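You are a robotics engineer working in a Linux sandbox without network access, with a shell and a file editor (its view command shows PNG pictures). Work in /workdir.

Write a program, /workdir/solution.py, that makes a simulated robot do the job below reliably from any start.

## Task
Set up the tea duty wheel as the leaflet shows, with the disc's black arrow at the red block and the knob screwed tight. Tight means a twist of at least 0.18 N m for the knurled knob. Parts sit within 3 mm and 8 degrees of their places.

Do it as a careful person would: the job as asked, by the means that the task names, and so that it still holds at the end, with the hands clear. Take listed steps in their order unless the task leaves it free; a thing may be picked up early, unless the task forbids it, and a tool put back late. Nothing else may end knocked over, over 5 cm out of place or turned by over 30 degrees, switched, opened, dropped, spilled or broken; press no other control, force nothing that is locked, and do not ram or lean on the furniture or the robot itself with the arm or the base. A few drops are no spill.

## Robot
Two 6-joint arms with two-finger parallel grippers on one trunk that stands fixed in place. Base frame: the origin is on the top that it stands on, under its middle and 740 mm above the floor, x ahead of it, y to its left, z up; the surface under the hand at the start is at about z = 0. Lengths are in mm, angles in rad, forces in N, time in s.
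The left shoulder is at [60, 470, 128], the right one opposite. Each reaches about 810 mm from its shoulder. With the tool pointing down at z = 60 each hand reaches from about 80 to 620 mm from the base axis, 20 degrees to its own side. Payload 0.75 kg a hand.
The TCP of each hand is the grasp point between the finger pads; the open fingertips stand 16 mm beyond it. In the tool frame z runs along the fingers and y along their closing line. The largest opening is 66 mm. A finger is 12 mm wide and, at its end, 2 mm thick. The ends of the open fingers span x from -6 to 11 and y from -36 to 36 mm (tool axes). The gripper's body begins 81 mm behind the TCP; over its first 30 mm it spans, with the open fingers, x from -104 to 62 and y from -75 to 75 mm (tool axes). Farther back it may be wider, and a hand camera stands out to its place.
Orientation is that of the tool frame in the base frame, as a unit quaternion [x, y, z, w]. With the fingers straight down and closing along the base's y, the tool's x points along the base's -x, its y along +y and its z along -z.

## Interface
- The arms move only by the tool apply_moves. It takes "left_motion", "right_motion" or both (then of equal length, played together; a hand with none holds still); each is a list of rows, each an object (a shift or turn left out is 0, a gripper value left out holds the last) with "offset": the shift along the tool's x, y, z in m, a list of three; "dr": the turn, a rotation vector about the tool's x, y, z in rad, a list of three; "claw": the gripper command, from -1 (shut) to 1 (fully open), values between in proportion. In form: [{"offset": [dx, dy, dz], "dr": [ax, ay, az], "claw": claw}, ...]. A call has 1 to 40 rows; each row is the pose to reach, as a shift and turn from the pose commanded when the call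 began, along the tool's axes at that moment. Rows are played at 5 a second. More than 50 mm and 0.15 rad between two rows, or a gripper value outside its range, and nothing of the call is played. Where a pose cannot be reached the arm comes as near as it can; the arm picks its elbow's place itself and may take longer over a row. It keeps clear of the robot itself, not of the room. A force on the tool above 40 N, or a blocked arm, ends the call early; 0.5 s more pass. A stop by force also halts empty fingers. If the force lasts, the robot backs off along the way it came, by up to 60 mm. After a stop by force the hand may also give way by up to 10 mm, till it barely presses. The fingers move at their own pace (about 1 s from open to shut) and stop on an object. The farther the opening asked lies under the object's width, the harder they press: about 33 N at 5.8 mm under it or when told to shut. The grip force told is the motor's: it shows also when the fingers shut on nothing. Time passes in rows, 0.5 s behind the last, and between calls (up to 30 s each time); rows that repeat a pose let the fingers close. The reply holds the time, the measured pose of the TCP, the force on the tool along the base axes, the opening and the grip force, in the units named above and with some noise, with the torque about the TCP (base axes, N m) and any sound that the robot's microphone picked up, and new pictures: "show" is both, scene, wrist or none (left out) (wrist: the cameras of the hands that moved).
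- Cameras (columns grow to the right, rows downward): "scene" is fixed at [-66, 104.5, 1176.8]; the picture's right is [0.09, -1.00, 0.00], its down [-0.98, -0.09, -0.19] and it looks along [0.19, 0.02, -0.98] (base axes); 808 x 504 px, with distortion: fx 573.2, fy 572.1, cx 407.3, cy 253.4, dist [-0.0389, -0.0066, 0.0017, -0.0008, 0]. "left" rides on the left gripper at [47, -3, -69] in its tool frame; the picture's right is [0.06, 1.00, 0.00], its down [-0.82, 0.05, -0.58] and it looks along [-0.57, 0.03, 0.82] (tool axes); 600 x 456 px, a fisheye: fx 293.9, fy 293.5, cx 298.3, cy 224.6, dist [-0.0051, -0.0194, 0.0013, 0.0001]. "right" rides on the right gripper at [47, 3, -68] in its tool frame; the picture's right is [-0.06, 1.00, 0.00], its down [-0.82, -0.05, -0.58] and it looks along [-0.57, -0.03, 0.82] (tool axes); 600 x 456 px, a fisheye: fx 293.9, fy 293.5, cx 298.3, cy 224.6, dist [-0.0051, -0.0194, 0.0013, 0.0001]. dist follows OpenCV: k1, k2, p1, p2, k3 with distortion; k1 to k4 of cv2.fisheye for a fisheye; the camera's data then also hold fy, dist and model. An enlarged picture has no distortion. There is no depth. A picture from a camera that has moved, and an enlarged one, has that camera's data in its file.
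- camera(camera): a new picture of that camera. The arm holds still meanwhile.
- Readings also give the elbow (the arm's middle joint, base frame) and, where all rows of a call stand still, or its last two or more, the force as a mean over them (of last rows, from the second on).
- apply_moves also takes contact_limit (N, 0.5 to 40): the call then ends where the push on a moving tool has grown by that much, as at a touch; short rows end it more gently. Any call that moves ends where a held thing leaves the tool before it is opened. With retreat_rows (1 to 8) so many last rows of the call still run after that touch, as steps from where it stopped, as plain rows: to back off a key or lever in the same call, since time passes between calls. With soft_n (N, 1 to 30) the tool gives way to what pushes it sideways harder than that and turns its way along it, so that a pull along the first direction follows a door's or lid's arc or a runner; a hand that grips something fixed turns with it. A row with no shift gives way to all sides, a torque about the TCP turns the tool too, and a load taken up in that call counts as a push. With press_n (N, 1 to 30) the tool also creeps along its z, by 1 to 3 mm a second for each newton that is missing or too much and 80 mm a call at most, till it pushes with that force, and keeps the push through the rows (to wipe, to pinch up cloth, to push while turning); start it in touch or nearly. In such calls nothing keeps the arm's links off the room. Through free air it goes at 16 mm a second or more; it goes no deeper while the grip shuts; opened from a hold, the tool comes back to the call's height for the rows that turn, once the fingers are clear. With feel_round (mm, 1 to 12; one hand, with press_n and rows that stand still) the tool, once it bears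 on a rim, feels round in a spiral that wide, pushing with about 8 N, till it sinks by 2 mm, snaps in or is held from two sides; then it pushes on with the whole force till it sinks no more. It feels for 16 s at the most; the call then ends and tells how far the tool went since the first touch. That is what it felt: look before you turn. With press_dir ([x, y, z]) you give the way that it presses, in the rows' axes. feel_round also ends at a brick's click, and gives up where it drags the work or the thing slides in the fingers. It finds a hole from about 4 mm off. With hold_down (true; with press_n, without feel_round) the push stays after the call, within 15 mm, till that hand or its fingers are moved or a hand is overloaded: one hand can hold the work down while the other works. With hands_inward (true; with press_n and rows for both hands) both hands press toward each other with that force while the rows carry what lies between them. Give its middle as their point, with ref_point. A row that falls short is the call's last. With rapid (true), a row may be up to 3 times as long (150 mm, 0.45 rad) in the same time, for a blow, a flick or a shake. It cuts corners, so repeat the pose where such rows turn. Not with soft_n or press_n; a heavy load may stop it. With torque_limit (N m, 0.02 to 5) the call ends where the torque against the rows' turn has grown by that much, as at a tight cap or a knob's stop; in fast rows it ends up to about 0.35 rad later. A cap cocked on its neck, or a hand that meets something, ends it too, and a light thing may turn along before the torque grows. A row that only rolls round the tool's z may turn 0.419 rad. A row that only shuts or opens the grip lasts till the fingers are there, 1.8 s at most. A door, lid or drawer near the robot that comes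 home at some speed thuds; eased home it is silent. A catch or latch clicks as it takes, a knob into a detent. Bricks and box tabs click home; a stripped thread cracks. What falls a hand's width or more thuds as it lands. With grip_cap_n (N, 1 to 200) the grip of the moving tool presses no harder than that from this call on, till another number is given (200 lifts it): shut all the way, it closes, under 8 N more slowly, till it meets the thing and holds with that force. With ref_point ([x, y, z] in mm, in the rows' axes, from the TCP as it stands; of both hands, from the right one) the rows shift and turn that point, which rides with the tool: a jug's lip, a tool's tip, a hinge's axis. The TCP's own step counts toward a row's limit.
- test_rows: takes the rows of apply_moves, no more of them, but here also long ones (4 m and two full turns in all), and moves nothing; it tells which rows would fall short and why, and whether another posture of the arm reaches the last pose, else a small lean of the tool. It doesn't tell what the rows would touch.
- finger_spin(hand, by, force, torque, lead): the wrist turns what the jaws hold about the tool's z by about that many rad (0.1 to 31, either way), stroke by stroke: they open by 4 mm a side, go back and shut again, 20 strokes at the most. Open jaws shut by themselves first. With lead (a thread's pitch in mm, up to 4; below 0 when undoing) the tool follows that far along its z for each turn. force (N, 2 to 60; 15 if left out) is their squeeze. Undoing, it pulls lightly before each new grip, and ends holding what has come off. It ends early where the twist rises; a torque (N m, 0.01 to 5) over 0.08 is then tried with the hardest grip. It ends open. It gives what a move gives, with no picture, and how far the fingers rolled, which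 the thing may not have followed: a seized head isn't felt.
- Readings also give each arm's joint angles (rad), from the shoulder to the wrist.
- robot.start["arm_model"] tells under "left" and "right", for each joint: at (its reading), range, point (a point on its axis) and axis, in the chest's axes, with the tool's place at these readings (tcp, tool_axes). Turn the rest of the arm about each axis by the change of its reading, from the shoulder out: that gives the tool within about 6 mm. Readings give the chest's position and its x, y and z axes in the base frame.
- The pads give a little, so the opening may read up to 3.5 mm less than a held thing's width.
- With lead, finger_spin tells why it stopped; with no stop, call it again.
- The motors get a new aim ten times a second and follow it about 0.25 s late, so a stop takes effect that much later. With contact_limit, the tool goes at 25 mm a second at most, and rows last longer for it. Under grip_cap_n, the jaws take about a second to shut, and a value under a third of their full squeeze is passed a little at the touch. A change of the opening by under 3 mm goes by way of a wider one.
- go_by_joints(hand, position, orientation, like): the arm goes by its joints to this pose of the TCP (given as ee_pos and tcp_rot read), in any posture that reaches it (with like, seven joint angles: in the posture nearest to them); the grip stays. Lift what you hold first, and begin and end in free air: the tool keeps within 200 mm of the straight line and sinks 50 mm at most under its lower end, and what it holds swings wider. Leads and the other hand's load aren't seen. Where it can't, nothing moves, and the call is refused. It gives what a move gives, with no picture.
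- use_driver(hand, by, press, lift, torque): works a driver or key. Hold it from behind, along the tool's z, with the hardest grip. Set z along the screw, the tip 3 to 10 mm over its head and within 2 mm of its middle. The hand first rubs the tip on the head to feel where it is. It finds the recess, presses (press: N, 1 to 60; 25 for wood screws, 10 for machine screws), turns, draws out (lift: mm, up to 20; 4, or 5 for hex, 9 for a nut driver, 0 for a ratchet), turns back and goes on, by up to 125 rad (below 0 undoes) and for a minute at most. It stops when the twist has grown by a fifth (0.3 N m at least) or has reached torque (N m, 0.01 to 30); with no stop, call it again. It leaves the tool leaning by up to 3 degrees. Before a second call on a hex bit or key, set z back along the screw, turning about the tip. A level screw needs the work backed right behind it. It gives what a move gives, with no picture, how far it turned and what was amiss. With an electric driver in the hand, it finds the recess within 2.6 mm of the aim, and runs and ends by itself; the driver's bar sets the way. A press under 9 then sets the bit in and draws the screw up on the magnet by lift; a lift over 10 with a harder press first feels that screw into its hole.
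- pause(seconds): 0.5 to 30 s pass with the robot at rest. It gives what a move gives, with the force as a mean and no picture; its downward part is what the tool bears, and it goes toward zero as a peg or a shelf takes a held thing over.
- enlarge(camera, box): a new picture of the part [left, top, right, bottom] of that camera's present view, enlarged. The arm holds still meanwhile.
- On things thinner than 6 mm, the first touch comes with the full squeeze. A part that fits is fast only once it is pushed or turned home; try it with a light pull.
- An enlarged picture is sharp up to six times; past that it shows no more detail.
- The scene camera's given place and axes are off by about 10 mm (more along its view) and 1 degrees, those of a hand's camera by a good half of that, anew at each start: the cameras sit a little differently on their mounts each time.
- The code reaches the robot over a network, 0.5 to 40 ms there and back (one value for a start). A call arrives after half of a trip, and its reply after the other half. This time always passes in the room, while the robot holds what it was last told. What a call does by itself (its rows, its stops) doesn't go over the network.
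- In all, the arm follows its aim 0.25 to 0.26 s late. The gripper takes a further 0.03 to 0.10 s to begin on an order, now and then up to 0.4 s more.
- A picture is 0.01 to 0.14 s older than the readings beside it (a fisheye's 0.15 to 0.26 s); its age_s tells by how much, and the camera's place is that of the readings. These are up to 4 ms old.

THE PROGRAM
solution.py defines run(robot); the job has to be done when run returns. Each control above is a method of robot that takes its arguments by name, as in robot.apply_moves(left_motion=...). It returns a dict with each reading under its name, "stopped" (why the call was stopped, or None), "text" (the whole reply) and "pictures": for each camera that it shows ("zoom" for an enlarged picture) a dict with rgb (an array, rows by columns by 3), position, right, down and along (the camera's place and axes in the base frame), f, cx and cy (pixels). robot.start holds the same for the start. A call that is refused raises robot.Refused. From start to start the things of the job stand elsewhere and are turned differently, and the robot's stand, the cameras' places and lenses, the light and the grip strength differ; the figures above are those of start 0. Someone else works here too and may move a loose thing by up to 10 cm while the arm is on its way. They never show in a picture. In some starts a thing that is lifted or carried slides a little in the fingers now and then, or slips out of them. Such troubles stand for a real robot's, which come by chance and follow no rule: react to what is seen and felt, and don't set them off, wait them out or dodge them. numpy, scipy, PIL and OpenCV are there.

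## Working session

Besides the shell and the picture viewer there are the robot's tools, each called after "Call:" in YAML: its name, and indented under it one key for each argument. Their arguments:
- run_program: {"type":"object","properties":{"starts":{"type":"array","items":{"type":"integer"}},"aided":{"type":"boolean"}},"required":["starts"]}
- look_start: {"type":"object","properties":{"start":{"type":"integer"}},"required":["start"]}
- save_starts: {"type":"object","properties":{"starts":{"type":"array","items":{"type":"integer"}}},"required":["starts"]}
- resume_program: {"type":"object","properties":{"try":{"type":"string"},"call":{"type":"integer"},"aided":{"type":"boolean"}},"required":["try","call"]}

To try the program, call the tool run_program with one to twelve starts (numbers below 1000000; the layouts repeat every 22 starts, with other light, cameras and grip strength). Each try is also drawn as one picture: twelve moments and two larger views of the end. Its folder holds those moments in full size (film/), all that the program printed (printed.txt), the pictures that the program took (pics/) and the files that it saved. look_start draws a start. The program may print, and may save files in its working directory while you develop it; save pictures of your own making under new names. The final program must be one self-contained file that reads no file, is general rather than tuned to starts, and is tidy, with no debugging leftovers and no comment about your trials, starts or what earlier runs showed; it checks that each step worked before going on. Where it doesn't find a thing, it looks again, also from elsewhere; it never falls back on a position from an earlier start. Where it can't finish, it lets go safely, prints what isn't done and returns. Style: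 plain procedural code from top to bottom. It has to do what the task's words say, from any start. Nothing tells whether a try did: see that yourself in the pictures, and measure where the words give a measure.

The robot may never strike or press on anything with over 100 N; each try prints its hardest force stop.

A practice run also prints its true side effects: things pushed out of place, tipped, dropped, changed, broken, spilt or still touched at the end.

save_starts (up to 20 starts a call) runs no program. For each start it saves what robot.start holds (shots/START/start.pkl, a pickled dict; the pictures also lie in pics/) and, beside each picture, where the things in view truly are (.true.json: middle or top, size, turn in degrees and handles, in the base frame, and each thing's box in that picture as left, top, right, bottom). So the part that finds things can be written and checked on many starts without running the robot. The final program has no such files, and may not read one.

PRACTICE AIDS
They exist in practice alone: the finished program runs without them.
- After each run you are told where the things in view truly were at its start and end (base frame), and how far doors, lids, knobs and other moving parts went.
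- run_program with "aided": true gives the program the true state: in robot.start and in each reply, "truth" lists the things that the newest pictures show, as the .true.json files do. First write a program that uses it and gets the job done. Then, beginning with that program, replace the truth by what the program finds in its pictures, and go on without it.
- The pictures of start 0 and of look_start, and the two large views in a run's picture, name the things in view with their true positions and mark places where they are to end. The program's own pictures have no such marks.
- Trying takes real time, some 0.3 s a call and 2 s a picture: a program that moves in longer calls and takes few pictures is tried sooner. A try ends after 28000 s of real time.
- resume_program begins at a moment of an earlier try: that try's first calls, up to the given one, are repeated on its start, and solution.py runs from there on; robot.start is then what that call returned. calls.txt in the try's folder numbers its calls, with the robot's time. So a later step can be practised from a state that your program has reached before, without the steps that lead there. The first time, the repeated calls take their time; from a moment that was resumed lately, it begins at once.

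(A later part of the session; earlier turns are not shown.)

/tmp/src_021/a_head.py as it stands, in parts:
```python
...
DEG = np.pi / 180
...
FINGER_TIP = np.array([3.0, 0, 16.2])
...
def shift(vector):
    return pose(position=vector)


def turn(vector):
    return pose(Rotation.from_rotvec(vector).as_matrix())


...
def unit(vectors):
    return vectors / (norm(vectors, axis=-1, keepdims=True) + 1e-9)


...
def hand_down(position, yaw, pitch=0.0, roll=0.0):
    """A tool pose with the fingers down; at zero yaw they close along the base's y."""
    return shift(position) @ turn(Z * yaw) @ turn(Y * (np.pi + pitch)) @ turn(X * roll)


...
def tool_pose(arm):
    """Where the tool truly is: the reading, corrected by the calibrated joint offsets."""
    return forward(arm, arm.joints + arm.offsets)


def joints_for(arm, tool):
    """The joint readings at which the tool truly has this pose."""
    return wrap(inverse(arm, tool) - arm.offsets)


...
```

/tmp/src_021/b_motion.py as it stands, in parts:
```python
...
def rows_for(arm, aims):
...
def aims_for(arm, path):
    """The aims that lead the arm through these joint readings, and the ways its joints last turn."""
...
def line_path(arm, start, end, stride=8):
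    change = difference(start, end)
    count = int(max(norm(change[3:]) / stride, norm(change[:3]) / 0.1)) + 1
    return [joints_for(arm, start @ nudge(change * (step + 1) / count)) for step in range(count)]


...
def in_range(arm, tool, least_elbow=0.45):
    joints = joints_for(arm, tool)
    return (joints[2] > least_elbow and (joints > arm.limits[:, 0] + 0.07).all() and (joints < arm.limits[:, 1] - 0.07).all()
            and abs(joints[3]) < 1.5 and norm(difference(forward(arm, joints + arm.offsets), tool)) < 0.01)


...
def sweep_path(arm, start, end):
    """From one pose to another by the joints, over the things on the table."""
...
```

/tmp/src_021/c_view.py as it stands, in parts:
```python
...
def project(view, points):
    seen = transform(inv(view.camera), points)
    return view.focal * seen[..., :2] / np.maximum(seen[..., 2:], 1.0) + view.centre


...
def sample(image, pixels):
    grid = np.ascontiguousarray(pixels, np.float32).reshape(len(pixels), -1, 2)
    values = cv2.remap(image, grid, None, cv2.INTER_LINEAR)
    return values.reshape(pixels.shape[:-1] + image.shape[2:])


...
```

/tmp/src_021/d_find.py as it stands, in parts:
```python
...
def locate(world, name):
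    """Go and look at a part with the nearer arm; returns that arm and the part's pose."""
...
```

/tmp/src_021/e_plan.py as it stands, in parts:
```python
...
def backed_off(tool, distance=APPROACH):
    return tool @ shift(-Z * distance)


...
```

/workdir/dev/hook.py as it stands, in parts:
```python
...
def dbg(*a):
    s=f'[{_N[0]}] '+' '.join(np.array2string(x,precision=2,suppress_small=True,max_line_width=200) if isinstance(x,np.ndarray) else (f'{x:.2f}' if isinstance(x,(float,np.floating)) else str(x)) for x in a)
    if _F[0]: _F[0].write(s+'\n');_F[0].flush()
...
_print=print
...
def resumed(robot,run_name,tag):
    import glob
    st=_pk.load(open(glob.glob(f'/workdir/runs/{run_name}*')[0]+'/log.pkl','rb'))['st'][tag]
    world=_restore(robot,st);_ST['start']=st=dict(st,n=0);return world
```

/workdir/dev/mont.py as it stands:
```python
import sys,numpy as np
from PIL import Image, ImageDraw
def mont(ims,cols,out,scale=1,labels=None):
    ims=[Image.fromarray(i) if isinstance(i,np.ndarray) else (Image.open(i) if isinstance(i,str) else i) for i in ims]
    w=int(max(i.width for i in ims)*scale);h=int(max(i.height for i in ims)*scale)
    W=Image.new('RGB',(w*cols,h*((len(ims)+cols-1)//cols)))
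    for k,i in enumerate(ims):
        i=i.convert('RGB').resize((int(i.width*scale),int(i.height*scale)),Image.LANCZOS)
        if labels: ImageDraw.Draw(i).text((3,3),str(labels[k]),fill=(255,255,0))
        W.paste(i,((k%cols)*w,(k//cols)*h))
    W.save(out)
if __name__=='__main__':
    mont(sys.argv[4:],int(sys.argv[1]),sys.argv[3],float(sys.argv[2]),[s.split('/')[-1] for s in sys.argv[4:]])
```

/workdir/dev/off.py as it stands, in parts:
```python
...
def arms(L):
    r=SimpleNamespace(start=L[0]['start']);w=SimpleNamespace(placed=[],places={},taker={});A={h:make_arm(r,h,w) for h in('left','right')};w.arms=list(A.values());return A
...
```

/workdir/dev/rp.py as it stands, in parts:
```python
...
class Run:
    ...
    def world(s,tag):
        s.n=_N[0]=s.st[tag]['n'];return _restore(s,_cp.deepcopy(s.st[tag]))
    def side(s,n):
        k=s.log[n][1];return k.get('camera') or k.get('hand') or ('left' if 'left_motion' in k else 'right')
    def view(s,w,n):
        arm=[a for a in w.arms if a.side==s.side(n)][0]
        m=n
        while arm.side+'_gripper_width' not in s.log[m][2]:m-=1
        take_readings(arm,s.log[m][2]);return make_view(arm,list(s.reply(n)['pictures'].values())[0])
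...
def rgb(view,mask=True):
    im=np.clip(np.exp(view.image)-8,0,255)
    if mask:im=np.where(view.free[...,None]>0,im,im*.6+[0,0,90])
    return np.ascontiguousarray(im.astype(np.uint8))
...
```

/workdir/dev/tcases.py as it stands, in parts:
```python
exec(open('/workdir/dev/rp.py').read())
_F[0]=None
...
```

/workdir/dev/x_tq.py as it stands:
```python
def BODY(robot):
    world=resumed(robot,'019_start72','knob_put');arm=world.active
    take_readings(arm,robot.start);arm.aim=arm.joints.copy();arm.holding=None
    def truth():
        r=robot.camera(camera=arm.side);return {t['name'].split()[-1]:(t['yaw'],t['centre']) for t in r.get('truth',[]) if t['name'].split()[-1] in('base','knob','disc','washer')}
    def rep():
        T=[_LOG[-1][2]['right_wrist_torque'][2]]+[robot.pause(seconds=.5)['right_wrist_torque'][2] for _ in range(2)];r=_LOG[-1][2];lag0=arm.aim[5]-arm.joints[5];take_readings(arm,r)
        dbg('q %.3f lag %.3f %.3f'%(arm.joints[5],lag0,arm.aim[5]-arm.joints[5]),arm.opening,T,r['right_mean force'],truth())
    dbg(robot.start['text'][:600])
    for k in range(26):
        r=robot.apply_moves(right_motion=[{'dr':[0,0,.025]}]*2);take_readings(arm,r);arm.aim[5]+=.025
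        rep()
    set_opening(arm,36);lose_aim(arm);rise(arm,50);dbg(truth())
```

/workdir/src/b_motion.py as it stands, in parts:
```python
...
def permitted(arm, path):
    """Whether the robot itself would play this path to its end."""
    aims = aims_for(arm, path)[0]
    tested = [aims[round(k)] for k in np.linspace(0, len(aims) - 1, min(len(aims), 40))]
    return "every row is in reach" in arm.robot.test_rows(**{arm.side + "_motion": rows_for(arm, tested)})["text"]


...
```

```bash
cd /workdir; cat dev/x_tq.py; cat runs/020_start72/dbg.txt | cut -c1-200 | head -60; cat > /tmp/t.py <<'EOF'
exec(open('/workdir/dev/rp.py').read())
R=Run('021_start100')
for n in range(777,786):
    nm,k,r=R.log[n]
    _print(n,nm,len(k.get('right_motion',[])),k.get('right_motion',[{}])[-1],{a:b for a,b in k.items() if 'motion' not in a});_print('   ',r['text'][:700].replace('\n',' | '))
EOF
./py /tmp/t.py
```

```text
def BODY(robot):
    world=resumed(robot,'019_start72','knob_put');arm=world.active
    take_readings(arm,robot.start);arm.aim=arm.joints.copy();arm.holding=None
    def truth():
        r=robot.camera(camera=arm.side);return {t['name'].split()[-1]:(t['yaw'],t['centre']) for t in r.get('truth',[]) if t['name'].split()[-1] in('base','knob','disc','washer')}
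    def rep():
        T=[_LOG[-1][2]['right_wrist_torque'][2]]+[robot.pause(seconds=.5)['right_wrist_torque'][2] for _ in range(2)];r=_LOG[-1][2];lag0=arm.aim[5]-arm.joints[5];take_readings(arm,r)
        dbg('q %.3f lag %.3f %.3f'%(arm.joints[5],lag0,arm.aim[5]-arm.joints[5]),arm.opening,T,r['right_mean force'],truth())
    dbg(robot.start['text'][:600])
    for k in range(26):
        r=robot.apply_moves(right_motion=[{'dr':[0,0,.025]}]*2);take_readings(arm,r);arm.aim[5]+=.025
        rep()
    set_opening(arm,36);lose_aim(arm);rise(arm,50);dbg(truth())
[0] time: 904.1
left_ee_pos: [283.4, 399.0, 288.2]
left_tcp_rot: [0.177, 0.984, -0.016, -0.011]
left_ft_force: [-0.8, -0.8, 0.5]
left_wrist_torque: [0.01, 0.0, -0.04]
left_gripper_width: 66.0
left_gripper_force: 0.1
left_joint angles: [0.279, -0.38, 0.0, 1.752, 0.035, 1.787, -0.07]
left_elbow: [5.8, 484.9, 428.9]
right_ee_pos: [214.2, 15.2, 84.4]
right_tcp_rot: [-0.113, 0.993, 0.0, -0.013]
right_ft_force: [-0.7, -2.4, 0.9]
right_wrist_torque: [0.2, -0.07, -0.11]
right_gripper_width: 23.6
right_gripper_force: 33.1
right_joint angles: [1.253, 0.593, 0.0, 1.176, 0.026, 1.382, 1.021]
right_elbow: [127
[4] q 1.022 lag 0.027 0.025 23.60 [0.03, 0.03, 0.04] [-1.0, -3.8, 0.07] {'base': (-97.0, [215.0, 18.0, 43.0]), 'disc': (-97.0, [215.0, 18.0, 45.0]), 'washer': (-56.0, [215.0, 18.0, 58.0]), 'knob': (13
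[8] q 1.048 lag 0.030 0.023 23.60 [0.14, 0.06, 0.02] [-2.23, -6.89, -0.14] {'base': (-97.0, [215.0, 18.0, 43.0]), 'disc': (-97.0, [214.0, 18.0, 45.0]), 'washer': (-56.0, [215.0, 18.0, 58.0]), 'knob': 
[12] q 1.073 lag 0.034 0.023 23.60 [0.13, 0.1, 0.07] [-2.11, -7.72, 0.09] {'base': (-97.0, [215.0, 18.0, 43.0]), 'disc': (-97.0, [214.0, 18.0, 45.0]), 'washer': (-57.0, [215.0, 18.0, 58.0]), 'knob': (
[16] q 1.096 lag 0.036 0.025 23.60 [0.15, 0.09, 0.07] [1.04, 2.66, 2.8] {'base': (-97.0, [215.0, 18.0, 43.0]), 'disc': (-98.0, [215.0, 18.0, 45.0]), 'washer': (-57.0, [215.0, 18.0, 58.0]), 'knob': (9.
[20] q 1.117 lag 0.039 0.029 23.60 [0.14, 0.13, 0.11] [0.35, 0.55, 1.39] {'base': (-97.0, [215.0, 18.0, 43.0]), 'disc': (-98.0, [215.0, 18.0, 45.0]), 'washer': (-57.0, [215.0, 18.0, 58.0]), 'knob': (8
[24] q 1.139 lag 0.040 0.032 23.60 [0.16, 0.09, 0.09] [-1.69, -4.77, 0.08] {'base': (-97.0, [215.0, 18.0, 43.0]), 'disc': (-98.0, [215.0, 18.0, 45.0]), 'washer': (-58.0, [215.0, 18.0, 58.0]), 'knob': 
[28] q 1.162 lag 0.043 0.035 23.60 [0.17, 0.15, 0.11] [-1.55, -5.32, -0.12] {'base': (-97.0, [215.0, 18.0, 43.0]), 'disc': (-98.0, [215.0, 18.0, 45.0]), 'washer': (-58.0, [215.0, 18.0, 58.0]), 'knob':
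[32] q 1.193 lag 0.034 0.029 23.60 [0.17, 0.08, 0.1] [-0.02, -0.03, 0.61] {'base': (-97.0, [215.0, 18.0, 43.0]), 'disc': (-98.0, [215.0, 18.0, 45.0]), 'washer': (-59.0, [215.0, 18.0, 58.0]), 'knob': (
[36] q 1.213 lag 0.044 0.034 23.60 [0.18, 0.15, 0.12] [-1.65, -4.79, 0.1] {'base': (-97.0, [215.0, 18.0, 43.0]), 'disc': (-99.0, [215.0, 18.0, 45.0]), 'washer': (-59.0, [215.0, 18.0, 58.0]), 'knob': (
[40] q 1.239 lag 0.044 0.032 23.60 [0.24, 0.2, 0.13] [1.32, 2.55, 1.87] {'base': (-97.0, [215.0, 18.0, 43.0]), 'disc': (-99.0, [215.0, 18.0, 45.0]), 'washer': (-59.0, [215.0, 18.0, 58.0]), 'knob': (2.
[44] q 1.262 lag 0.049 0.035 23.60 [0.22, 0.15, 0.14] [-1.63, -4.86, 0.14] {'base': (-97.0, [215.0, 18.0, 43.0]), 'disc': (-99.0, [215.0, 18.0, 45.0]), 'washer': (-60.0, [215.0, 18.0, 58.0]), 'knob': 
[48] q 1.290 lag 0.044 0.031 23.60 [0.24, 0.2, 0.14] [0.0, -0.96, -0.08] {'base': (-97.0, [215.0, 18.0, 43.0]), 'disc': (-100.0, [214.0, 18.0, 45.0]), 'washer': (-60.0, [215.0, 18.0, 58.0]), 'knob': (
[52] q 1.311 lag 0.045 0.035 23.60 [0.32, 0.22, 0.2] [1.41, 4.1, 1.03] {'base': (-97.0, [215.0, 18.0, 43.0]), 'disc': (-100.0, [214.0, 18.0, 45.0]), 'washer': (-61.0, [215.0, 18.0, 58.0]), 'knob': (-1
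[56] q 1.336 lag 0.048 0.036 23.80 [0.22, 0.21, 0.14] [-0.02, -0.79, 0.1] {'base': (-97.0, [215.0, 18.0, 43.0]), 'disc': (-100.0, [214.0, 18.0, 45.0]), 'washer': (-61.0, [215.0, 18.0, 58.0]), 'knob': 
[60] q 1.361 lag 0.045 0.035 23.80 [0.25, 0.2, 0.15] [-0.05, -0.75, 0.33] {'base': (-97.0, [215.0, 18.0, 43.0]), 'disc': (-101.0, [214.0, 18.0, 45.0]), 'washer': (-62.0, [215.0, 18.0, 58.0]), 'knob': 
[64] q 1.387 lag 0.048 0.034 23.80 [0.3, 0.19, 0.18] [-0.35, -1.45, 0.17] {'base': (-97.0, [215.0, 18.0, 43.0]), 'disc': (-101.0, [214.0, 18.0, 45.0]), 'washer': (-62.0, [215.0, 18.0, 58.0]), 'knob': 
[68] q 1.404 lag 0.053 0.043 23.80 [0.32, 0.24, 0.17] [2.33, 5.0, 3.12] {'base': (-97.0, [215.0, 18.0, 43.0]), 'disc': (-101.0, [214.0, 18.0, 45.0]), 'washer': (-63.0, [215.0, 18.0, 58.0]), 'knob': (-
[72] q 1.427 lag 0.055 0.044 23.80 [0.3, 0.24, 0.18] [-1.11, -4.07, 0.26] {'base': (-97.0, [215.0, 18.0, 43.0]), 'disc': (-101.0, [214.0, 18.0, 45.0]), 'washer': (-63.0, [215.0, 18.0, 58.0]), 'knob': 
[76] q 1.459 lag 0.053 0.038 23.80 [0.31, 0.23, 0.19] [-1.2, -4.17, 0.0] {'base': (-97.0, [215.0, 18.0, 43.0]), 'disc': (-102.0, [214.0, 18.0, 45.0]), 'washer': (-63.0, [215.0, 18.0, 58.0]), 'knob': (
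[80] q 1.475 lag 0.059 0.046 23.80 [0.35, 0.27, 0.23] [-1.06, -4.48, -0.09] {'base': (-97.0, [215.0, 18.0, 43.0]), 'disc': (-102.0, [214.0, 18.0, 45.0]), 'washer': (-64.0, [215.0, 18.0, 58.0]), 'knob'
[84] q 1.498 lag 0.057 0.048 24.00 [0.3, 0.26, 0.21] [0.84, 2.38, 0.07] {'base': (-97.0, [215.0, 18.0, 43.0]), 'disc': (-102.0, [214.0, 18.0, 45.0]), 'washer': (-64.0, [215.0, 18.0, 58.0]), 'knob': (-
[88] q 1.519 lag 0.065 0.052 24.00 [0.37, 0.28, 0.24] [1.01, 2.54, 0.27] {'base': (-97.0, [215.0, 18.0, 43.0]), 'disc': (-102.0, [214.0, 18.0, 45.0]), 'washer': (-65.0, [215.0, 18.0, 58.0]), 'knob': (
[92] q 1.549 lag 0.057 0.047 24.00 [0.32, 0.26, 0.23] [-0.54, -1.24, 0.22] {'base': (-97.0, [215.0, 18.0, 43.0]), 'disc': (-103.0, [214.0, 18.0, 45.0]), 'washer': (-65.0, [215.0, 18.0, 58.0]), 'knob':
[96] q 1.575 lag 0.059 0.047 24.00 [0.36, 0.27, 0.24] [1.85, 6.62, 2.06] {'base': (-97.0, [215.0, 18.0, 43.0]), 'disc': (-103.0, [214.0, 18.0, 45.0]), 'washer': (-65.0, [215.0, 18.0, 58.0]), 'knob': (
[100] q 1.595 lag 0.061 0.051 24.00 [0.32, 0.3, 0.25] [1.79, 6.36, 0.36] {'base': (-97.0, [215.0, 18.0, 43.0]), 'disc': (-103.0, [214.0, 18.0, 45.0]), 'washer': (-66.0, [215.0, 18.0, 58.0]), 'knob': (
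[104] q 1.626 lag 0.051 0.045 24.00 [0.32, 0.26, 0.24] [1.07, 3.17, 0.16] {'base': (-97.0, [215.0, 18.0, 43.0]), 'disc': (-103.0, [214.0, 18.0, 45.0]), 'washer': (-66.0, [214.0, 18.0, 58.0]), 'knob': 
[107] {'base': (-97.0, [215.0, 18.0, 43.0]), 'disc': (-103.0, [214.0, 18.0, 45.0]), 'washer': (-66.0, [214.0, 18.0, 58.0]), 'knob': (-13.0, [215.0, 18.0, 71.0])}
777 apply_moves 3 {'claw': 0.09999999999999987} {}
    time: 1254.2 | left_ee_pos: [294.0, 402.4, 287.7] | left_tcp_rot: [0.182, 0.983, 0.011, -0.001] | left_ft_force: [0.1, -0.2, -0.3] | left_mean force: [-0.26, -0.35, 0.04] | left_wrist_torque: [-0.02, -0.01, -0.01] | left_gripper_width: 40.6 | left_gripper_force: 0.1 | left_joint angles: [0.298, -0.36, 0.0, 1.737, -0.021, 1.77, -0.073] | left_elbow: [12.0, 485.0, 430.2] | right_ee_pos: [220.5, 10.4, 83.7] | right_tcp_rot: [0.068, 0.997, -0.024, -0.003] | right_ft_force: [-0.5, -1.8, 0.0] | right_mean force: [-0.46, -1.8, -0.64] | right_wrist_torque: [0.13, -0.07, 0.0] | right_gripper_width: 36.2 | right_gripper_force: 0.0 | right_joint angles: [1.251, 0.613, 0.0, 1.145, -0.005, 1.433, 1.388] | right_elbow: [130.0, -260.0, 338.8
778 apply_moves 12 {'dr': [0, 0, -3.9869784212536623]} {}
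    time: 1257.2 | left_ee_pos: [294.0, 402.4, 287.7] | left_tcp_rot: [0.182, 0.983, 0.011, -0.001] | left_ft_force: [-0.3, -1.1, -0.1] | left_mean force: [-0.09, -0.22, 0.52] | left_wrist_torque: [0.05, 0.02, -0.01] | left_gripper_width: 40.6 | left_gripper_force: 0.1 | left_joint angles: [0.298, -0.36, 0.0, 1.737, -0.021, 1.77, -0.073] | left_elbow: [12.0, 485.0, 430.2] | right_ee_pos: [222.9, 11.4, 87.8] | right_tcp_rot: [0.939, 0.343, -0.008, 0.017] | right_ft_force: [1.7, 2.8, -2.7] | right_mean force: [2.09, 7.25, -1.16] | right_wrist_torque: [0.2, 0.01, -0.01] | right_gripper_width: 36.2 | right_gripper_force: 0.0 | right_joint angles: [1.248, 0.607, 0.0, 1.141, -0.009, 1.429, -2.594] | right_elbow: [130.0, -261.1, 339.8] | r
779 apply_moves 5 {'dr': [-0.017748976243351054, -0.027068084116396617, -0.007751752354908375], 'offset': [-0.0031044341735109527, -5.7979561858871876e-05, 0.017686683492970333]} {'contact_limit': 22.0}
    time: 1259.2 | left_ee_pos: [294.0, 402.4, 287.7] | left_tcp_rot: [0.182, 0.983, 0.011, -0.001] | left_ft_force: [0.4, 0.2, -0.7] | left_mean force: [0.01, -0.07, -0.08] | left_wrist_torque: [0.02, -0.01, -0.02] | left_gripper_width: 40.6 | left_gripper_force: 0.2 | left_joint angles: [0.298, -0.36, 0.0, 1.737, -0.021, 1.77, -0.073] | left_elbow: [12.0, 485.0, 430.2] | right_ee_pos: [221.6, 9.0, 82.2] | right_tcp_rot: [0.938, 0.346, -0.01, 0.019] | right_ft_force: [-0.1, -2.9, 0.2] | right_mean force: [-0.16, 0.62, 0.73] | right_wrist_torque: [0.14, -0.1, 0.0] | right_gripper_width: 36.2 | right_gripper_force: 0.1 | right_joint angles: [1.25, 0.606, 0.0, 1.162, -0.009, 1.414, -2.599] | right_elbow: [130.2, -261.0, 341.1] | right
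780 apply_moves 3 {'claw': -1.0} {}
    time: 1260.5 | left_ee_pos: [294.0, 402.4, 287.7] | left_tcp_rot: [0.182, 0.983, 0.011, -0.001] | left_ft_force: [-0.2, 0.6, 0.4] | left_mean force: [0.11, 0.16, -0.12] | left_wrist_torque: [-0.03, 0.0, 0.03] | left_gripper_width: 40.6 | left_gripper_force: 0.1 | left_joint angles: [0.298, -0.36, 0.0, 1.737, -0.021, 1.77, -0.073] | left_elbow: [12.0, 485.0, 430.2] | right_ee_pos: [221.2, 8.8, 82.2] | right_tcp_rot: [0.938, 0.346, -0.01, 0.02] | right_ft_force: [-1.2, -4.1, 1.2] | right_mean force: [-1.02, -4.13, 0.12] | right_wrist_torque: [0.16, -0.1, 0.0] | right_gripper_width: 25.0 | right_gripper_force: 31.9 | right_joint angles: [1.25, 0.607, 0.0, 1.162, -0.009, 1.417, -2.599] | right_elbow: [130.2, -261.0, 341.1] | right j
781 apply_moves 36 {'dr': [0, 0, 4.0]} {'torque_limit': 0.1}
    time: 1268.0 | left_ee_pos: [293.9, 402.4, 287.7] | left_tcp_rot: [0.182, 0.983, 0.011, -0.001] | left_ft_force: [-0.1, 0.6, -0.2] | left_wrist_torque: [0.01, 0.01, 0.02] | left_gripper_width: 40.6 | left_gripper_force: 0.0 | left_joint angles: [0.298, -0.36, 0.0, 1.737, -0.021, 1.77, -0.073] | left_elbow: [12.0, 485.0, 430.2] | right_ee_pos: [223.9, 9.9, 81.4] | right_tcp_rot: [-0.065, 0.998, -0.024, -0.002] | right_ft_force: [-2.6, -5.6, -4.3] | right_wrist_torque: [0.2, -0.08, -0.13] | right_gripper_width: 24.6 | right_gripper_force: 32.2 | right_joint angles: [1.246, 0.616, 0.0, 1.148, -0.012, 1.422, 1.119] | right_elbow: [131.1, -260.3, 339.0] | right joints allow a turn about the tool's z of: [1.92, -4.014] | chest posit
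782 apply_moves 39 {'dr': [0, 0, 1.1]} {'torque_limit': 0.22}
    time: 1271.0 | left_ee_pos: [293.9, 402.4, 287.7] | left_tcp_rot: [0.182, 0.983, 0.011, -0.001] | left_ft_force: [-0.6, 0.7, 0.5] | left_wrist_torque: [0.0, 0.02, 0.01] | left_gripper_width: 40.6 | left_gripper_force: 0.1 | left_joint angles: [0.298, -0.36, 0.0, 1.737, -0.021, 1.77, -0.073] | left_elbow: [12.0, 485.0, 430.2] | right_ee_pos: [223.9, 9.7, 81.4] | right_tcp_rot: [-0.002, 1.0, -0.025, 0.001] | right_ft_force: [-1.2, -1.9, -1.4] | right_wrist_torque: [0.21, -0.06, -0.02] | right_gripper_width: 25.0 | right_gripper_force: 32.2 | right_joint angles: [1.248, 0.616, 0.0, 1.148, -0.017, 1.424, 1.246] | right_elbow: [130.0, -259.8, 339.0] | right joints allow a turn about the tool's z of: [1.745, -4.189] | chest position
783 apply_moves 20 {'dr': [0, 0, 0.35]} {'torque_limit': 0.3}
    time: 1276.3 | left_ee_pos: [294.0, 402.4, 287.7] | left_tcp_rot: [0.182, 0.983, 0.011, -0.001] | left_ft_force: [-0.3, 0.6, -0.2] | left_mean force: [-0.36, -0.2, 0.13] | left_wrist_torque: [-0.04, 0.0, -0.03] | left_gripper_width: 40.6 | left_gripper_force: 0.0 | left_joint angles: [0.298, -0.36, 0.0, 1.737, -0.021, 1.77, -0.073] | left_elbow: [12.0, 485.0, 430.2] | right_ee_pos: [223.9, 9.3, 81.3] | right_tcp_rot: [0.162, 0.986, -0.026, 0.005] | right_ft_force: [0.9, 1.5, 2.2] | right_mean force: [0.25, 0.49, 2.56] | right_wrist_torque: [-0.06, 0.11, 0.06] | right_gripper_width: 24.3 | right_gripper_force: 31.6 | right_joint angles: [1.248, 0.616, 0.0, 1.148, -0.017, 1.426, 1.576] | right_elbow: [129.9, -259.1, 337.9] | right
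784 apply_moves 5 {'dr': [0.0018705142186055859, 0.01785479125025923, -0.026233159344144028], 'offset': [0.005008149565777018, 6.667823627385871e-05, 0.0016786782972540522]} {'contact_limit': 22.0}
    time: 1277.8 | left_ee_pos: [294.0, 402.4, 287.7] | left_tcp_rot: [0.182, 0.983, 0.011, -0.001] | left_ft_force: [-0.5, -0.2, -0.6] | left_mean force: [-0.01, 0.08, -0.11] | left_wrist_torque: [0.0, 0.01, 0.04] | left_gripper_width: 40.6 | left_gripper_force: 0.0 | left_joint angles: [0.298, -0.36, 0.0, 1.737, -0.021, 1.77, -0.073] | left_elbow: [12.0, 485.0, 430.2] | right_ee_pos: [224.0, 9.3, 81.3] | right_tcp_rot: [0.162, 0.987, -0.025, -0.001] | right_ft_force: [-1.7, -8.5, -1.9] | right_mean force: [-1.27, -6.73, -1.45] | right_wrist_torque: [0.29, -0.22, -0.07] | right_gripper_width: 24.3 | right_gripper_force: 31.2 | right_joint angles: [1.243, 0.616, 0.0, 1.147, -0.005, 1.428, 1.569] | right_elbow: [130.9, -260.0, 337.
785 apply_moves 3 {'claw': 0.09999999999999987} {}
    time: 1279.1 | left_ee_pos: [294.0, 402.4, 287.7] | left_tcp_rot: [0.182, 0.983, 0.011, -0.001] | left_ft_force: [-0.3, -0.4, 1.9] | left_mean force: [-0.06, -0.09, -0.19] | left_wrist_torque: [0.0, 0.0, 0.03] | left_gripper_width: 40.6 | left_gripper_force: 0.0 | left_joint angles: [0.298, -0.36, 0.0, 1.737, -0.021, 1.77, -0.073] | left_elbow: [12.0, 485.0, 430.2] | right_ee_pos: [220.5, 10.5, 81.5] | right_tcp_rot: [0.156, 0.987, -0.024, -0.004] | right_ft_force: [-1.0, -3.8, 0.3] | right_mean force: [-1.15, -4.15, -0.08] | right_wrist_torque: [-0.12, -0.03, 0.01] | right_gripper_width: 36.5 | right_gripper_force: 0.0 | right_joint angles: [1.248, 0.616, 0.0, 1.147, 0.0, 1.428, 1.562] | right_elbow: [129.9, -259.1, 337.8] | ri
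```

```bash
cd /workdir
awk '/INSTALLED red/{f=1} f' runs/021_start95/dbg.txt | cut -c1-200 | head -20; cat > /tmp/t.py <<'EOF'
exec(open('/workdir/dev/rp.py').read())
R=Run('021_start95')
import collections,re
n0=R.st['red']['n']
P=[n for n in R.pics if n>n0][:2];_print(n0,P)
w=R.world('red');mont([rgb(R.view(w,n)) for n in P],2,'/tmp/a.png')
c=collections.Counter()
for n in range(P[1],P[1]+800):
    nm,k,r=R.log[n]
    if nm=='test_rows':
        c[re.sub(r'[\d.]+','#',r['text'])[-260:]]+=1
for t,k in c.most_common(8):_print(k,t,'\n')
_print(w.arms[1].limits,w.arms[1].offsets/DEG)
EOF
./py /tmp/t.py
```

```text
[360] INSTALLED red True 8.92
[360] CHECKPOINT red
[373] fit_part orange 0.81 200 [189.37 400.5   20.04] near [186. 400.  20.] tilt 14.95 2.42
[1128] PRINT orange: the left hand cannot get at it
[1132] PRINT orange: the right arm finds no way to where it should go
[1185] survey 21.23 {'disc': [(256, -231)], 'red': [], 'yellow': [], 'green': [], 'blue': [(178, 200), (214, 218), (300, 350), (344, 352)], 'purple': [(318, 364), (356, 350)], 'orange': [(186, 400), (
[1196] fit_part orange 0.87 212 [189.59 401.28  19.95] near [186. 400.  20.] tilt 15.22 2.62
[1996] PRINT orange: the left hand cannot get at it
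[2000] PRINT orange: the right arm finds no way to where it should go
[2053] survey 16.45 {'disc': [(256, -229)], 'red': [], 'yellow': [], 'green': [], 'blue': [(178, 200), (214, 218), (296, 356), (346, 356)], 'purple': [(318, 364), (356, 350)], 'orange': [(186, 400), (
[2074] fit_part orange 0.91 316 [189.97 400.52  18.86] near [186. 400.  20.] tilt 14.49 1.79
[2823] PRINT orange: the left hand cannot get at it
[2827] PRINT orange: the right arm finds no way to where it should go
[2880] survey 15.40 {'disc': [(256, -229)], 'red': [], 'yellow': [], 'green': [], 'blue': [(178, 200), (214, 218), (300, 348), (346, 358)], 'purple': [(316, 364), (354, 350)], 'orange': [(186, 400), (
[2891] fit_part orange 0.88 305 [189.93 400.44  20.46] near [186. 400.  20.] tilt 15.75 1.95
[3673] PRINT orange: the left hand cannot get at it
[3677] PRINT orange: the right arm finds no way to where it should go
[3730] survey 16.56 {'disc': [(256, -230)], 'red': [], 'yellow': [], 'green': [], 'blue': [(178, 200), (302, 348), (344, 356), (214, 218)], 'purple': [(318, 364), (356, 350)], 'orange': [(186, 400), (
[3752] fit_part orange 0.87 270 [189.61 400.49  20.65] near [186. 400.  20.] tilt 14.99 2.22
[4552] PRINT orange: the left hand cannot get at it
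360 [367, 373]
270 every row is in reach 

49 left hand would fall short: row #, #, #, #, #, #, #, #, # (row #: the arm would meet the robot's body; short by # mm and # rad; no clear posture reaches the last pose from here) 

40 left hand would fall short: row #, #, #, #, #, #, #, #, #, #, #, # (row #: the arm would meet the robot's body; short by # mm and # rad; no clear posture reaches the last pose from here) 

38 left hand would fall short: row #, #, #, #, #, #, #, # (row #: the arm would meet the robot's body; short by # mm and # rad; no clear posture reaches the last pose from here) 

37 left hand would fall short: row #, #, #, #, #, #, #, #, #, #, # (row #: the arm would meet the robot's body; short by # mm and # rad; no clear posture reaches the last pose from here) 

32 left hand would fall short: row #, #, #, #, #, #, #, #, #, # (row #: the arm would meet the robot's body; short by # mm and # rad; no clear posture reaches the last pose from here) 

31 left hand would fall short: row #, #, #, #, #, #, #, #, #, #, #, #, #, # (row #: the arm would meet the robot's body; short by # mm and # rad; no clear posture reaches the last pose from here) 

23 left hand would fall short: row #, #, #, #, #, #, #, #, #, #, #, #, # (row #: the arm would meet the robot's body; short by # mm and # rad; no clear posture reaches the last pose from here) 

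[[-3.05  3.05]
 [-1.82  1.22]
 [ 0.03  3.11]
 [-3.05  3.05]
 [-1.83  2.2 ]
 [-3.05  3.05]] [ 0.68  0.2  -0.07 -0.11 -2.9   2.52]
```

View /tmp/a.png

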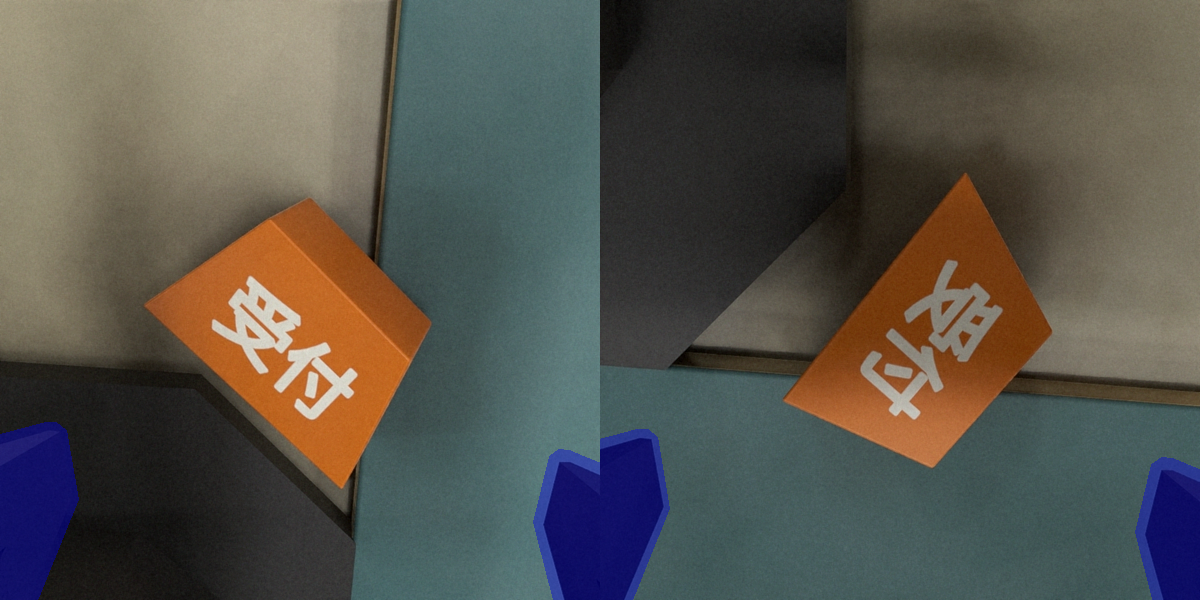

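```bash
cd /workdir; grep -n -A12 "^def holds_for" /tmp/src_018/e_plan.py; cat > /tmp/t.py <<'EOF'
exec(open('/workdir/dev/rp.py').read())
_F[0]=None
R=Run('021_start95');w=R.world('survey')
P=[n for n in R.pics if R.st['cal']['n']<n<=R.st['survey']['n']]
ims=[]
for n in P:
    if R.side(n)!='left':continue
    v=R.view(w,n)
    for z in (15,):
        G=np.stack(np.meshgrid(np.arange(-100,260,.75),np.arange(320,600,.75),z,indexing='ij'),-1)[:,:,0]
        im=np.clip((np.exp(sample(v.image,project(v,G)))-8)*2.2,0,255).astype(np.uint8).copy()
        for x in range(-100,260,20):cv2.line(im,(0,int((x+100)/.75)),(12,int((x+100)/.75)),(255,255,0));cv2.putText(im,str(x),(14,int((x+100)/.75)+4),0,.35,(255,255,0))
        for y in range(320,600,40):cv2.line(im,(int((y-320)/.75),0),(int((y-320)/.75),12),(255,255,0));cv2.putText(im,str(y),(int((y-320)/.75)-10,24),0,.35,(255,255,0))
        ims.append(im)
mont(ims,3,'/tmp/a.png')
_print(w.arms[1].joint_points[0],w.board)
EOF
./py /tmp/t.py
```

```text
25:def holds_for(name):
26-    """The ways to hold a part: its pose in the tool frame, its width there, and whether it can go in like that."""
27-    holds = []
28-    if name in POCKET_ORDER:
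29-        for spin, pitch in product((0, 90, 180, 270), range(-180, 180, 9)):
30-            across = spin % 180 == 0
31-            grip = hand_down([0, 0, 0], spin * DEG, pitch * DEG) @ shift(Z * (0.5 if across else 4) - FINGER_TIP)
32-            holds.append(SimpleNamespace(pose=inv(grip), width=30 if across else 52, final=across and abs(pitch) < 30,
33-                                         cost=abs(pitch) / 12 if across and abs(pitch) < 30 else 2 * (not across)))
34-        return holds
35-    radius, height = ROUND_PARTS[name]
36-    lowest = {"disc": DISC_FACE + 2.5, "knob": 3.5 - height / 2}.get(name, 2.3 - height / 2)
37-    for spin, pitch in product(range(0, 360, 15), range(-20, 21, 10) if name == "disc" else range(-50, 51, 10)):
[ 60.  469.9  80.2] [[ 101.05 -349.91]
 [ 436.78 -354.18]
 [ 446.14  382.31]
 [ 110.41  386.58]]
```

View /tmp/a.png

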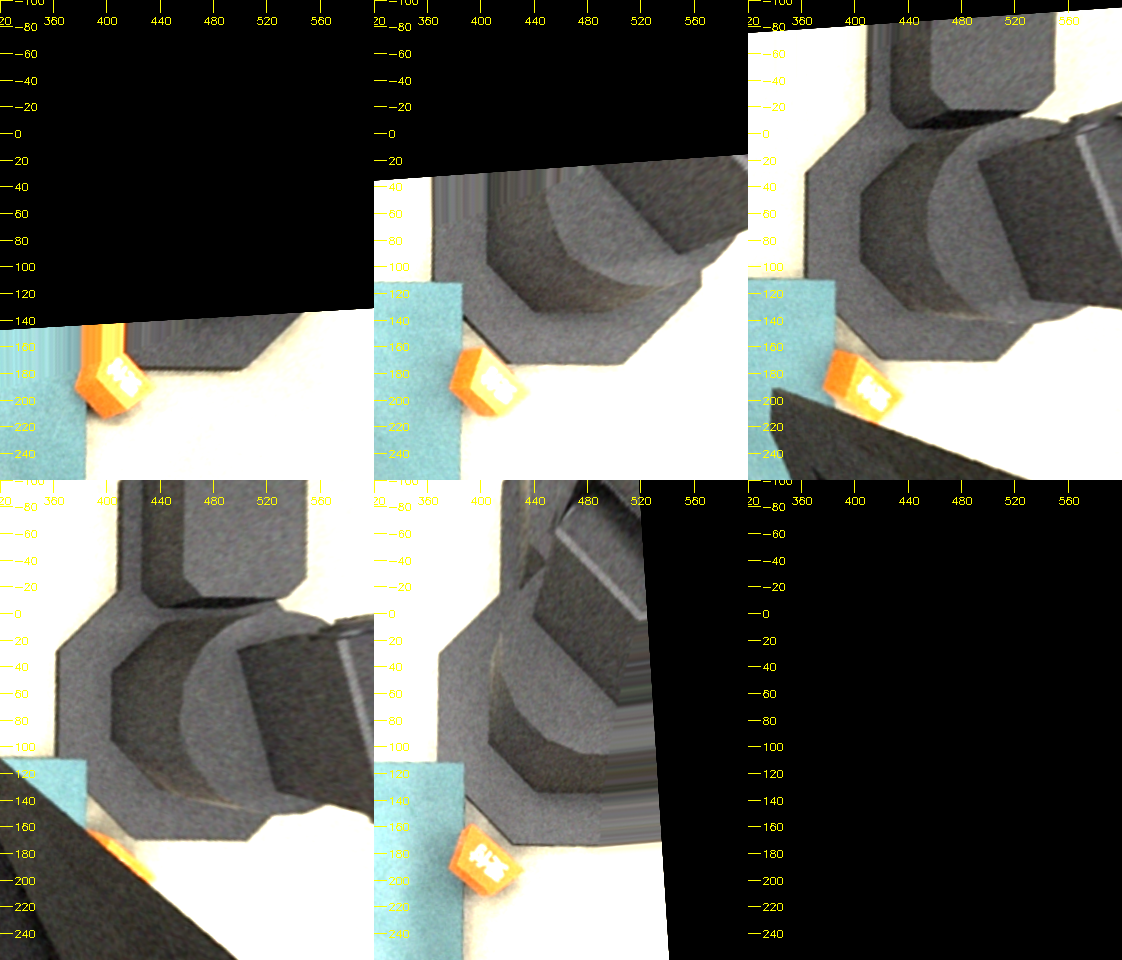

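```bash
cd /workdir; grep -A7 "w 52" runs/01[0-8]*/dbg.txt | cut -c1-190 | head -70
```

```text
runs/018_start44/dbg.txt:[592] plan left blue cost 2.82 w 52 holdtilt 72.00 tooltilt 19.26 rest [270. 160.  10.] 1.92
runs/018_start44/dbg.txt-[596]   refit blue 0.84 157 [-0.33  0.05  0.38 -0.12 -0.72  0.04]
runs/018_start44/dbg.txt-[598]   touch [-0.17 -0.01  0.08  0.48 -0.17 -0.61]
runs/018_start44/dbg.txt-[600] STOPPED apply_moves stopped in row 6 (left hand): the held thing left the tool; the commanded pose is now the measured one
runs/018_start44/dbg.txt-[600] PRINT blue: the left arm stopped: stopped in row 6 (left hand): the held thing left the tool; the commanded pose is now the measured one
runs/018_start44/dbg.txt-[655] survey 16.35 {'disc': [(236, -195)], 'red': [], 'yellow': [], 'green': [], 'blue': [(76, 216)], 'purple': [], 'orange': [], 'washer': [(50, -98)], 'knob': [(38
runs/018_start44/dbg.txt-[666] fit_part blue 0.28 87 [ 84.01 221.25  -4.95] near [ 76. 216.  20.] tilt 174.85 6.89
runs/018_start44/dbg.txt-[666] PRINT blue: it is not to be found
--
runs/018_start44/dbg.txt:[738] plan left blue cost 2.78 w 52 holdtilt 72.00 tooltilt 18.55 rest [270. 160.  10.] 2.28
runs/018_start44/dbg.txt-[742]   refit blue 0.88 163 [-0.78  0.38  0.21 -0.18 -0.   -0.02]
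runs/018_start44/dbg.txt-[744]   touch [ 0.22  0.08  0.11  0.25 -0.78 -1.32]
runs/018_start44/dbg.txt-[745]   touch [-0.25 -0.11  0.03  0.05 -0.04  0.64]
runs/018_start44/dbg.txt-[747] STOPPED apply_moves stopped in row 6 (left hand): the held thing left the tool; the commanded pose is now the measured one
runs/018_start44/dbg.txt-[747] PRINT blue: the left arm stopped: stopped in row 6 (left hand): the held thing left the tool; the commanded pose is now the measured one
runs/018_start44/dbg.txt-[801] survey 14.68 {'disc': [(236, -195)], 'red': [], 'yellow': [], 'green': [], 'blue': [(42, 152)], 'purple': [], 'orange': [], 'washer': [(50, -98)], 'knob': [(38
runs/018_start44/dbg.txt-[812] fit_part blue 0.75 237 [ 41.93 150.47  15.  ] near [ 42. 152.  20.] tilt 90.50 4.17
runs/018_start44/dbg.txt:[817] plan left blue cost 2.78 w 52 holdtilt 72.00 tooltilt 18.56 rest [270. 160.  10.] 1.90
runs/018_start44/dbg.txt-[821]   refit blue 0.88 163 [-0.6   0.27 -1.07 -0.64 -0.56  0.04]
runs/018_start44/dbg.txt-[823]   touch [-0.15  0.24  0.07  0.13 -0.9  -0.1 ]
runs/018_start44/dbg.txt-[825] STOPPED apply_moves stopped in row 6 (left hand): the held thing left the tool; the commanded pose is now the measured one
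runs/018_start44/dbg.txt-[825] PRINT blue: the left arm stopped: stopped in row 6 (left hand): the held thing left the tool; the commanded pose is now the measured one
runs/018_start44/dbg.txt-[879] survey 14.15 {'disc': [(237, -195)], 'red': [], 'yellow': [], 'green': [], 'blue': [(42, 154)], 'purple': [], 'orange': [], 'washer': [(50, -98)], 'knob': [(38
runs/018_start44/dbg.txt-[890] fit_part blue 0.71 225 [ 42.76 151.63  15.8 ] near [ 42. 154.  20.] tilt 89.53 5.17
runs/018_start44/dbg.txt:[895] plan left blue cost 2.76 w 52 holdtilt 72.00 tooltilt 17.53 rest [270. 160.  10.] 1.56
runs/018_start44/dbg.txt-[901]   refit blue 0.80 148 [ 0.21  0.07 -0.01  0.56 -1.2  -0.13]
runs/018_start44/dbg.txt-[903]   touch [-0.02  0.09 -0.02 -0.11  1.12 -0.21]
runs/018_start44/dbg.txt-[905] STOPPED apply_moves stopped in row 6 (left hand): the held thing left the tool; the commanded pose is now the measured one
runs/018_start44/dbg.txt-[905] PRINT blue: the left arm stopped: stopped in row 6 (left hand): the held thing left the tool; the commanded pose is now the measured one
runs/018_start44/dbg.txt-[960] survey 15.16 {'disc': [(236, -195)], 'red': [], 'yellow': [], 'green': [], 'blue': [(42, 152)], 'purple': [], 'orange': [], 'washer': [(50, -98)], 'knob': [(38
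runs/018_start44/dbg.txt-[971] fit_part blue 0.77 272 [ 43.24 149.57  16.05] near [ 42. 152.  20.] tilt 91.24 4.21
runs/018_start44/dbg.txt:[976] plan left blue cost 2.82 w 52 holdtilt 72.00 tooltilt 19.25 rest [270. 160.  10.] 1.69
runs/018_start44/dbg.txt-[980]   refit blue 0.85 158 [-0.2  -0.07  0.47 -0.07 -1.26  0.28]
runs/018_start44/dbg.txt-[982]   touch [-0.19 -0.27  0.04  0.72 -0.01 -1.02]
runs/018_start44/dbg.txt-[983]   touch [-0.18 -0.15  0.04  0.47 -0.85  0.6 ]
runs/018_start44/dbg.txt-[985] STOPPED apply_moves stopped in row 6 (left hand): the held thing left the tool; the commanded pose is now the measured one
runs/018_start44/dbg.txt-[985] PRINT blue: the left arm stopped: stopped in row 6 (left hand): the held thing left the tool; the commanded pose is now the measured one
runs/018_start44/dbg.txt-[1040] survey 12.35 {'disc': [(236, -195)], 'red': [], 'yellow': [], 'green': [], 'blue': [(42, 152)], 'purple': [], 'orange': [], 'washer': [(50, -100)], 'knob': [(
runs/018_start44/dbg.txt-[1051] fit_part blue 0.70 222 [ 43.5  149.61  14.4 ] near [ 42. 152.  20.] tilt 89.35 6.02
runs/018_start44/dbg.txt:[1056] plan left blue cost 2.76 w 52 holdtilt 72.00 tooltilt 17.35 rest [270. 160.  10.] 1.69
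runs/018_start44/dbg.txt-[1062]   refit blue 0.80 148 [-0.3   0.01  0.3   0.13  0.23 -0.23]
runs/018_start44/dbg.txt-[1064]   touch [-0.06  0.01  0.    0.31  0.69 -0.06]
runs/018_start44/dbg.txt-[1066] STOPPED apply_moves stopped in row 6 (left hand): the held thing left the tool; the commanded pose is now the measured one
runs/018_start44/dbg.txt-[1066] PRINT blue: the left arm stopped: stopped in row 6 (left hand): the held thing left the tool; the commanded pose is now the measured one
runs/018_start44/dbg.txt-[1121] survey 9.61 {'disc': [(237, -195)], 'red': [], 'yellow': [], 'green': [], 'blue': [(44, 152)], 'purple': [], 'orange': [], 'washer': [(50, -100)], 'knob': [(3
runs/018_start44/dbg.txt-[1132] fit_part blue 0.79 278 [ 44.   150.15  15.32] near [ 44. 152.  20.] tilt 91.41 2.94
runs/018_start44/dbg.txt:[1137] plan left blue cost 2.83 w 52 holdtilt 72.00 tooltilt 19.41 rest [270. 160.  10.] 0.99
runs/018_start44/dbg.txt-[1141]   refit blue 0.87 162 [-0.41 -0.05  0.41 -0.49 -0.99  0.19]
runs/018_start44/dbg.txt-[1143]   touch [-0.04 -0.07  0.14  0.15 -0.1  -0.84]
runs/018_start44/dbg.txt-[1145] STOPPED apply_moves stopped in row 6 (left hand): the held thing left the tool; the commanded pose is now the measured one
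runs/018_start44/dbg.txt-[1145] PRINT blue: the left arm stopped: stopped in row 6 (left hand): the held thing left the tool; the commanded pose is now the measured one
runs/018_start44/dbg.txt-[1200] survey 12.00 {'disc': [(236, -194)], 'red': [], 'yellow': [], 'green': [], 'blue': [(44, 154)], 'purple': [], 'orange': [], 'washer': [(50, -98)], 'knob': [(3
runs/018_start44/dbg.txt-[1211] fit_part blue 0.74 261 [ 44.81 152.33  15.83] near [ 44. 154.  20.] tilt 91.00 2.91
runs/018_start44/dbg.txt:[1216] plan left blue cost 2.81 w 52 holdtilt 72.00 tooltilt 19.01 rest [270. 160.  10.] 0.97
runs/018_start44/dbg.txt-[1220]   refit blue 0.86 160 [-0.11 -0.09  0.49 -0.15 -1.03  0.27]
runs/018_start44/dbg.txt-[1222]   touch [-0.19  0.23 -0.28  0.11  0.98 -0.05]
runs/018_start44/dbg.txt-[1224] STOPPED apply_moves stopped in row 6 (left hand): the held thing left the tool; the commanded pose is now the measured one
runs/018_start44/dbg.txt-[1224] PRINT blue: the left arm stopped: stopped in row 6 (left hand): the held thing left the tool; the commanded pose is now the measured one
runs/018_start44/dbg.txt-[1279] survey 9.80 {'disc': [(236, -195)], 'red': [], 'yellow': [], 'green': [], 'blue': [(50, 154)], 'purple': [], 'orange': [], 'washer': [(50, -100)], 'knob': [(3
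runs/018_start44/dbg.txt-[1290] fit_part blue 0.84 295 [ 51.08 151.35  14.63] near [ 50. 154.  20.] tilt 89.72 4.51
runs/018_start44/dbg.txt:[1295] plan left blue cost 2.77 w 52 holdtilt 72.00 tooltilt 17.74 rest [270. 160.  10.] 1.49
runs/018_start44/dbg.txt-[1301]   refit blue 0.75 140 [ 0.06 -0.1   0.75 -0.05  0.16  0.06]
runs/018_start44/dbg.txt-[1303]   touch [-0.25 -0.04 -0.03  0.32 -0.18  0.25]
runs/018_start44/dbg.txt-[1305] STOPPED apply_moves stopped in row 6 (left hand): the held thing left the tool; the commanded pose is now the measured one
runs/018_start44/dbg.txt-[1305] PRINT blue: the left arm stopped: stopped in row 6 (left hand): the held thing left the tool; the commanded pose is now the measured one
runs/018_start44/dbg.txt-[1360] survey 16.17 {'disc': [(237, -194)], 'red': [], 'yellow': [], 'green': [], 'blue': [(50, 154)], 'purple': [], 'orange': [], 'washer': [(50, -98)], 'knob': [(3
runs/018_start44/dbg.txt-[1371] fit_part blue 0.77 269 [ 51.31 152.68  15.39] near [ 50. 154.  20.] tilt 91.57 5.28
runs/018_start44/dbg.txt:[1376] plan left blue cost 2.83 w 52 holdtilt 72.00 tooltilt 19.57 rest [270. 160.  10.] 1.90
runs/018_start44/dbg.txt-[1380]   refit blue 0.86 160 [-0.39 -0.01  0.49 -0.2  -0.88  0.07]
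runs/018_start44/dbg.txt-[1382]   touch [-0.11  0.01 -0.31  0.55  0.62 -0.64]
```

```bash
cd /workdir; cat > dev/x_near.py <<'EOF'
def BODY(robot):
    world=resumed(robot,'021_start95','red');world.placed.append('red');world.places['red']=[]
    arm,frame=locate(world,'orange');dbg(frame)
    home=tool_pose(arm)
    def ok(tool):
        if not in_range(arm,tool):return '-'
        a=aims_for(arm,[joints_for(arm,backed_off(tool)),joints_for(arm,tool)])[0]
        p=sweep_path(arm,home,backed_off(tool))
        if p is None:return 's'
        path=p+line_path(arm,backed_off(tool),tool)
        aims=aims_for(arm,path)[0];tested=[aims[round(k)] for k in np.linspace(0,len(aims)-1,min(len(aims),40))]
        t=robot.test_rows(left_motion=rows_for(arm,tested))['text']
        if 'every row is in reach' in t:return 'OK'
        import re
        m=re.search(r'short by ([\d.]+) mm',t);return ('X' if 'no clear posture' in t else 'p')+(m.group(1) if m else '?')
    for spin in (0,180):
      for askew in (-48,-36,-24,24,36,48):
        row=[]
        for pitch in (-36,-18,0,18,36):
            tool=frame@hand_down([0,0,0],spin*DEG,pitch*DEG)@shift(Z*.5)@turn(X*askew*DEG)@shift(-FINGER_TIP)
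            out=unit((tool[:3,3]-arm.joint_points[0])*[1,1,0])
            row.append('%s(%d)'%(ok(tool) if -tool[:3,2]@out>0 else '.',np.arcsin(-tool[:3,2]@out)/DEG))
        dbg('cross',spin,askew,*row)
    for spin in (90,270):
      for y in (-13,0):
        row=[]
        for pitch in range(-60,61,12):
            tool=frame@hand_down([0,y,0],spin*DEG,pitch*DEG)@shift(Z*1-FINGER_TIP)
            out=unit((tool[:3,3]-arm.joint_points[0])*[1,1,0])
            row.append('%s(%d)'%(ok(tool) if -tool[:3,2]@out>0 else '.',np.arcsin(-tool[:3,2]@out)/DEG))
        dbg('long',spin,y,*row)
EOF
./mk dev/x_near.py
```

```text
(no output)
```

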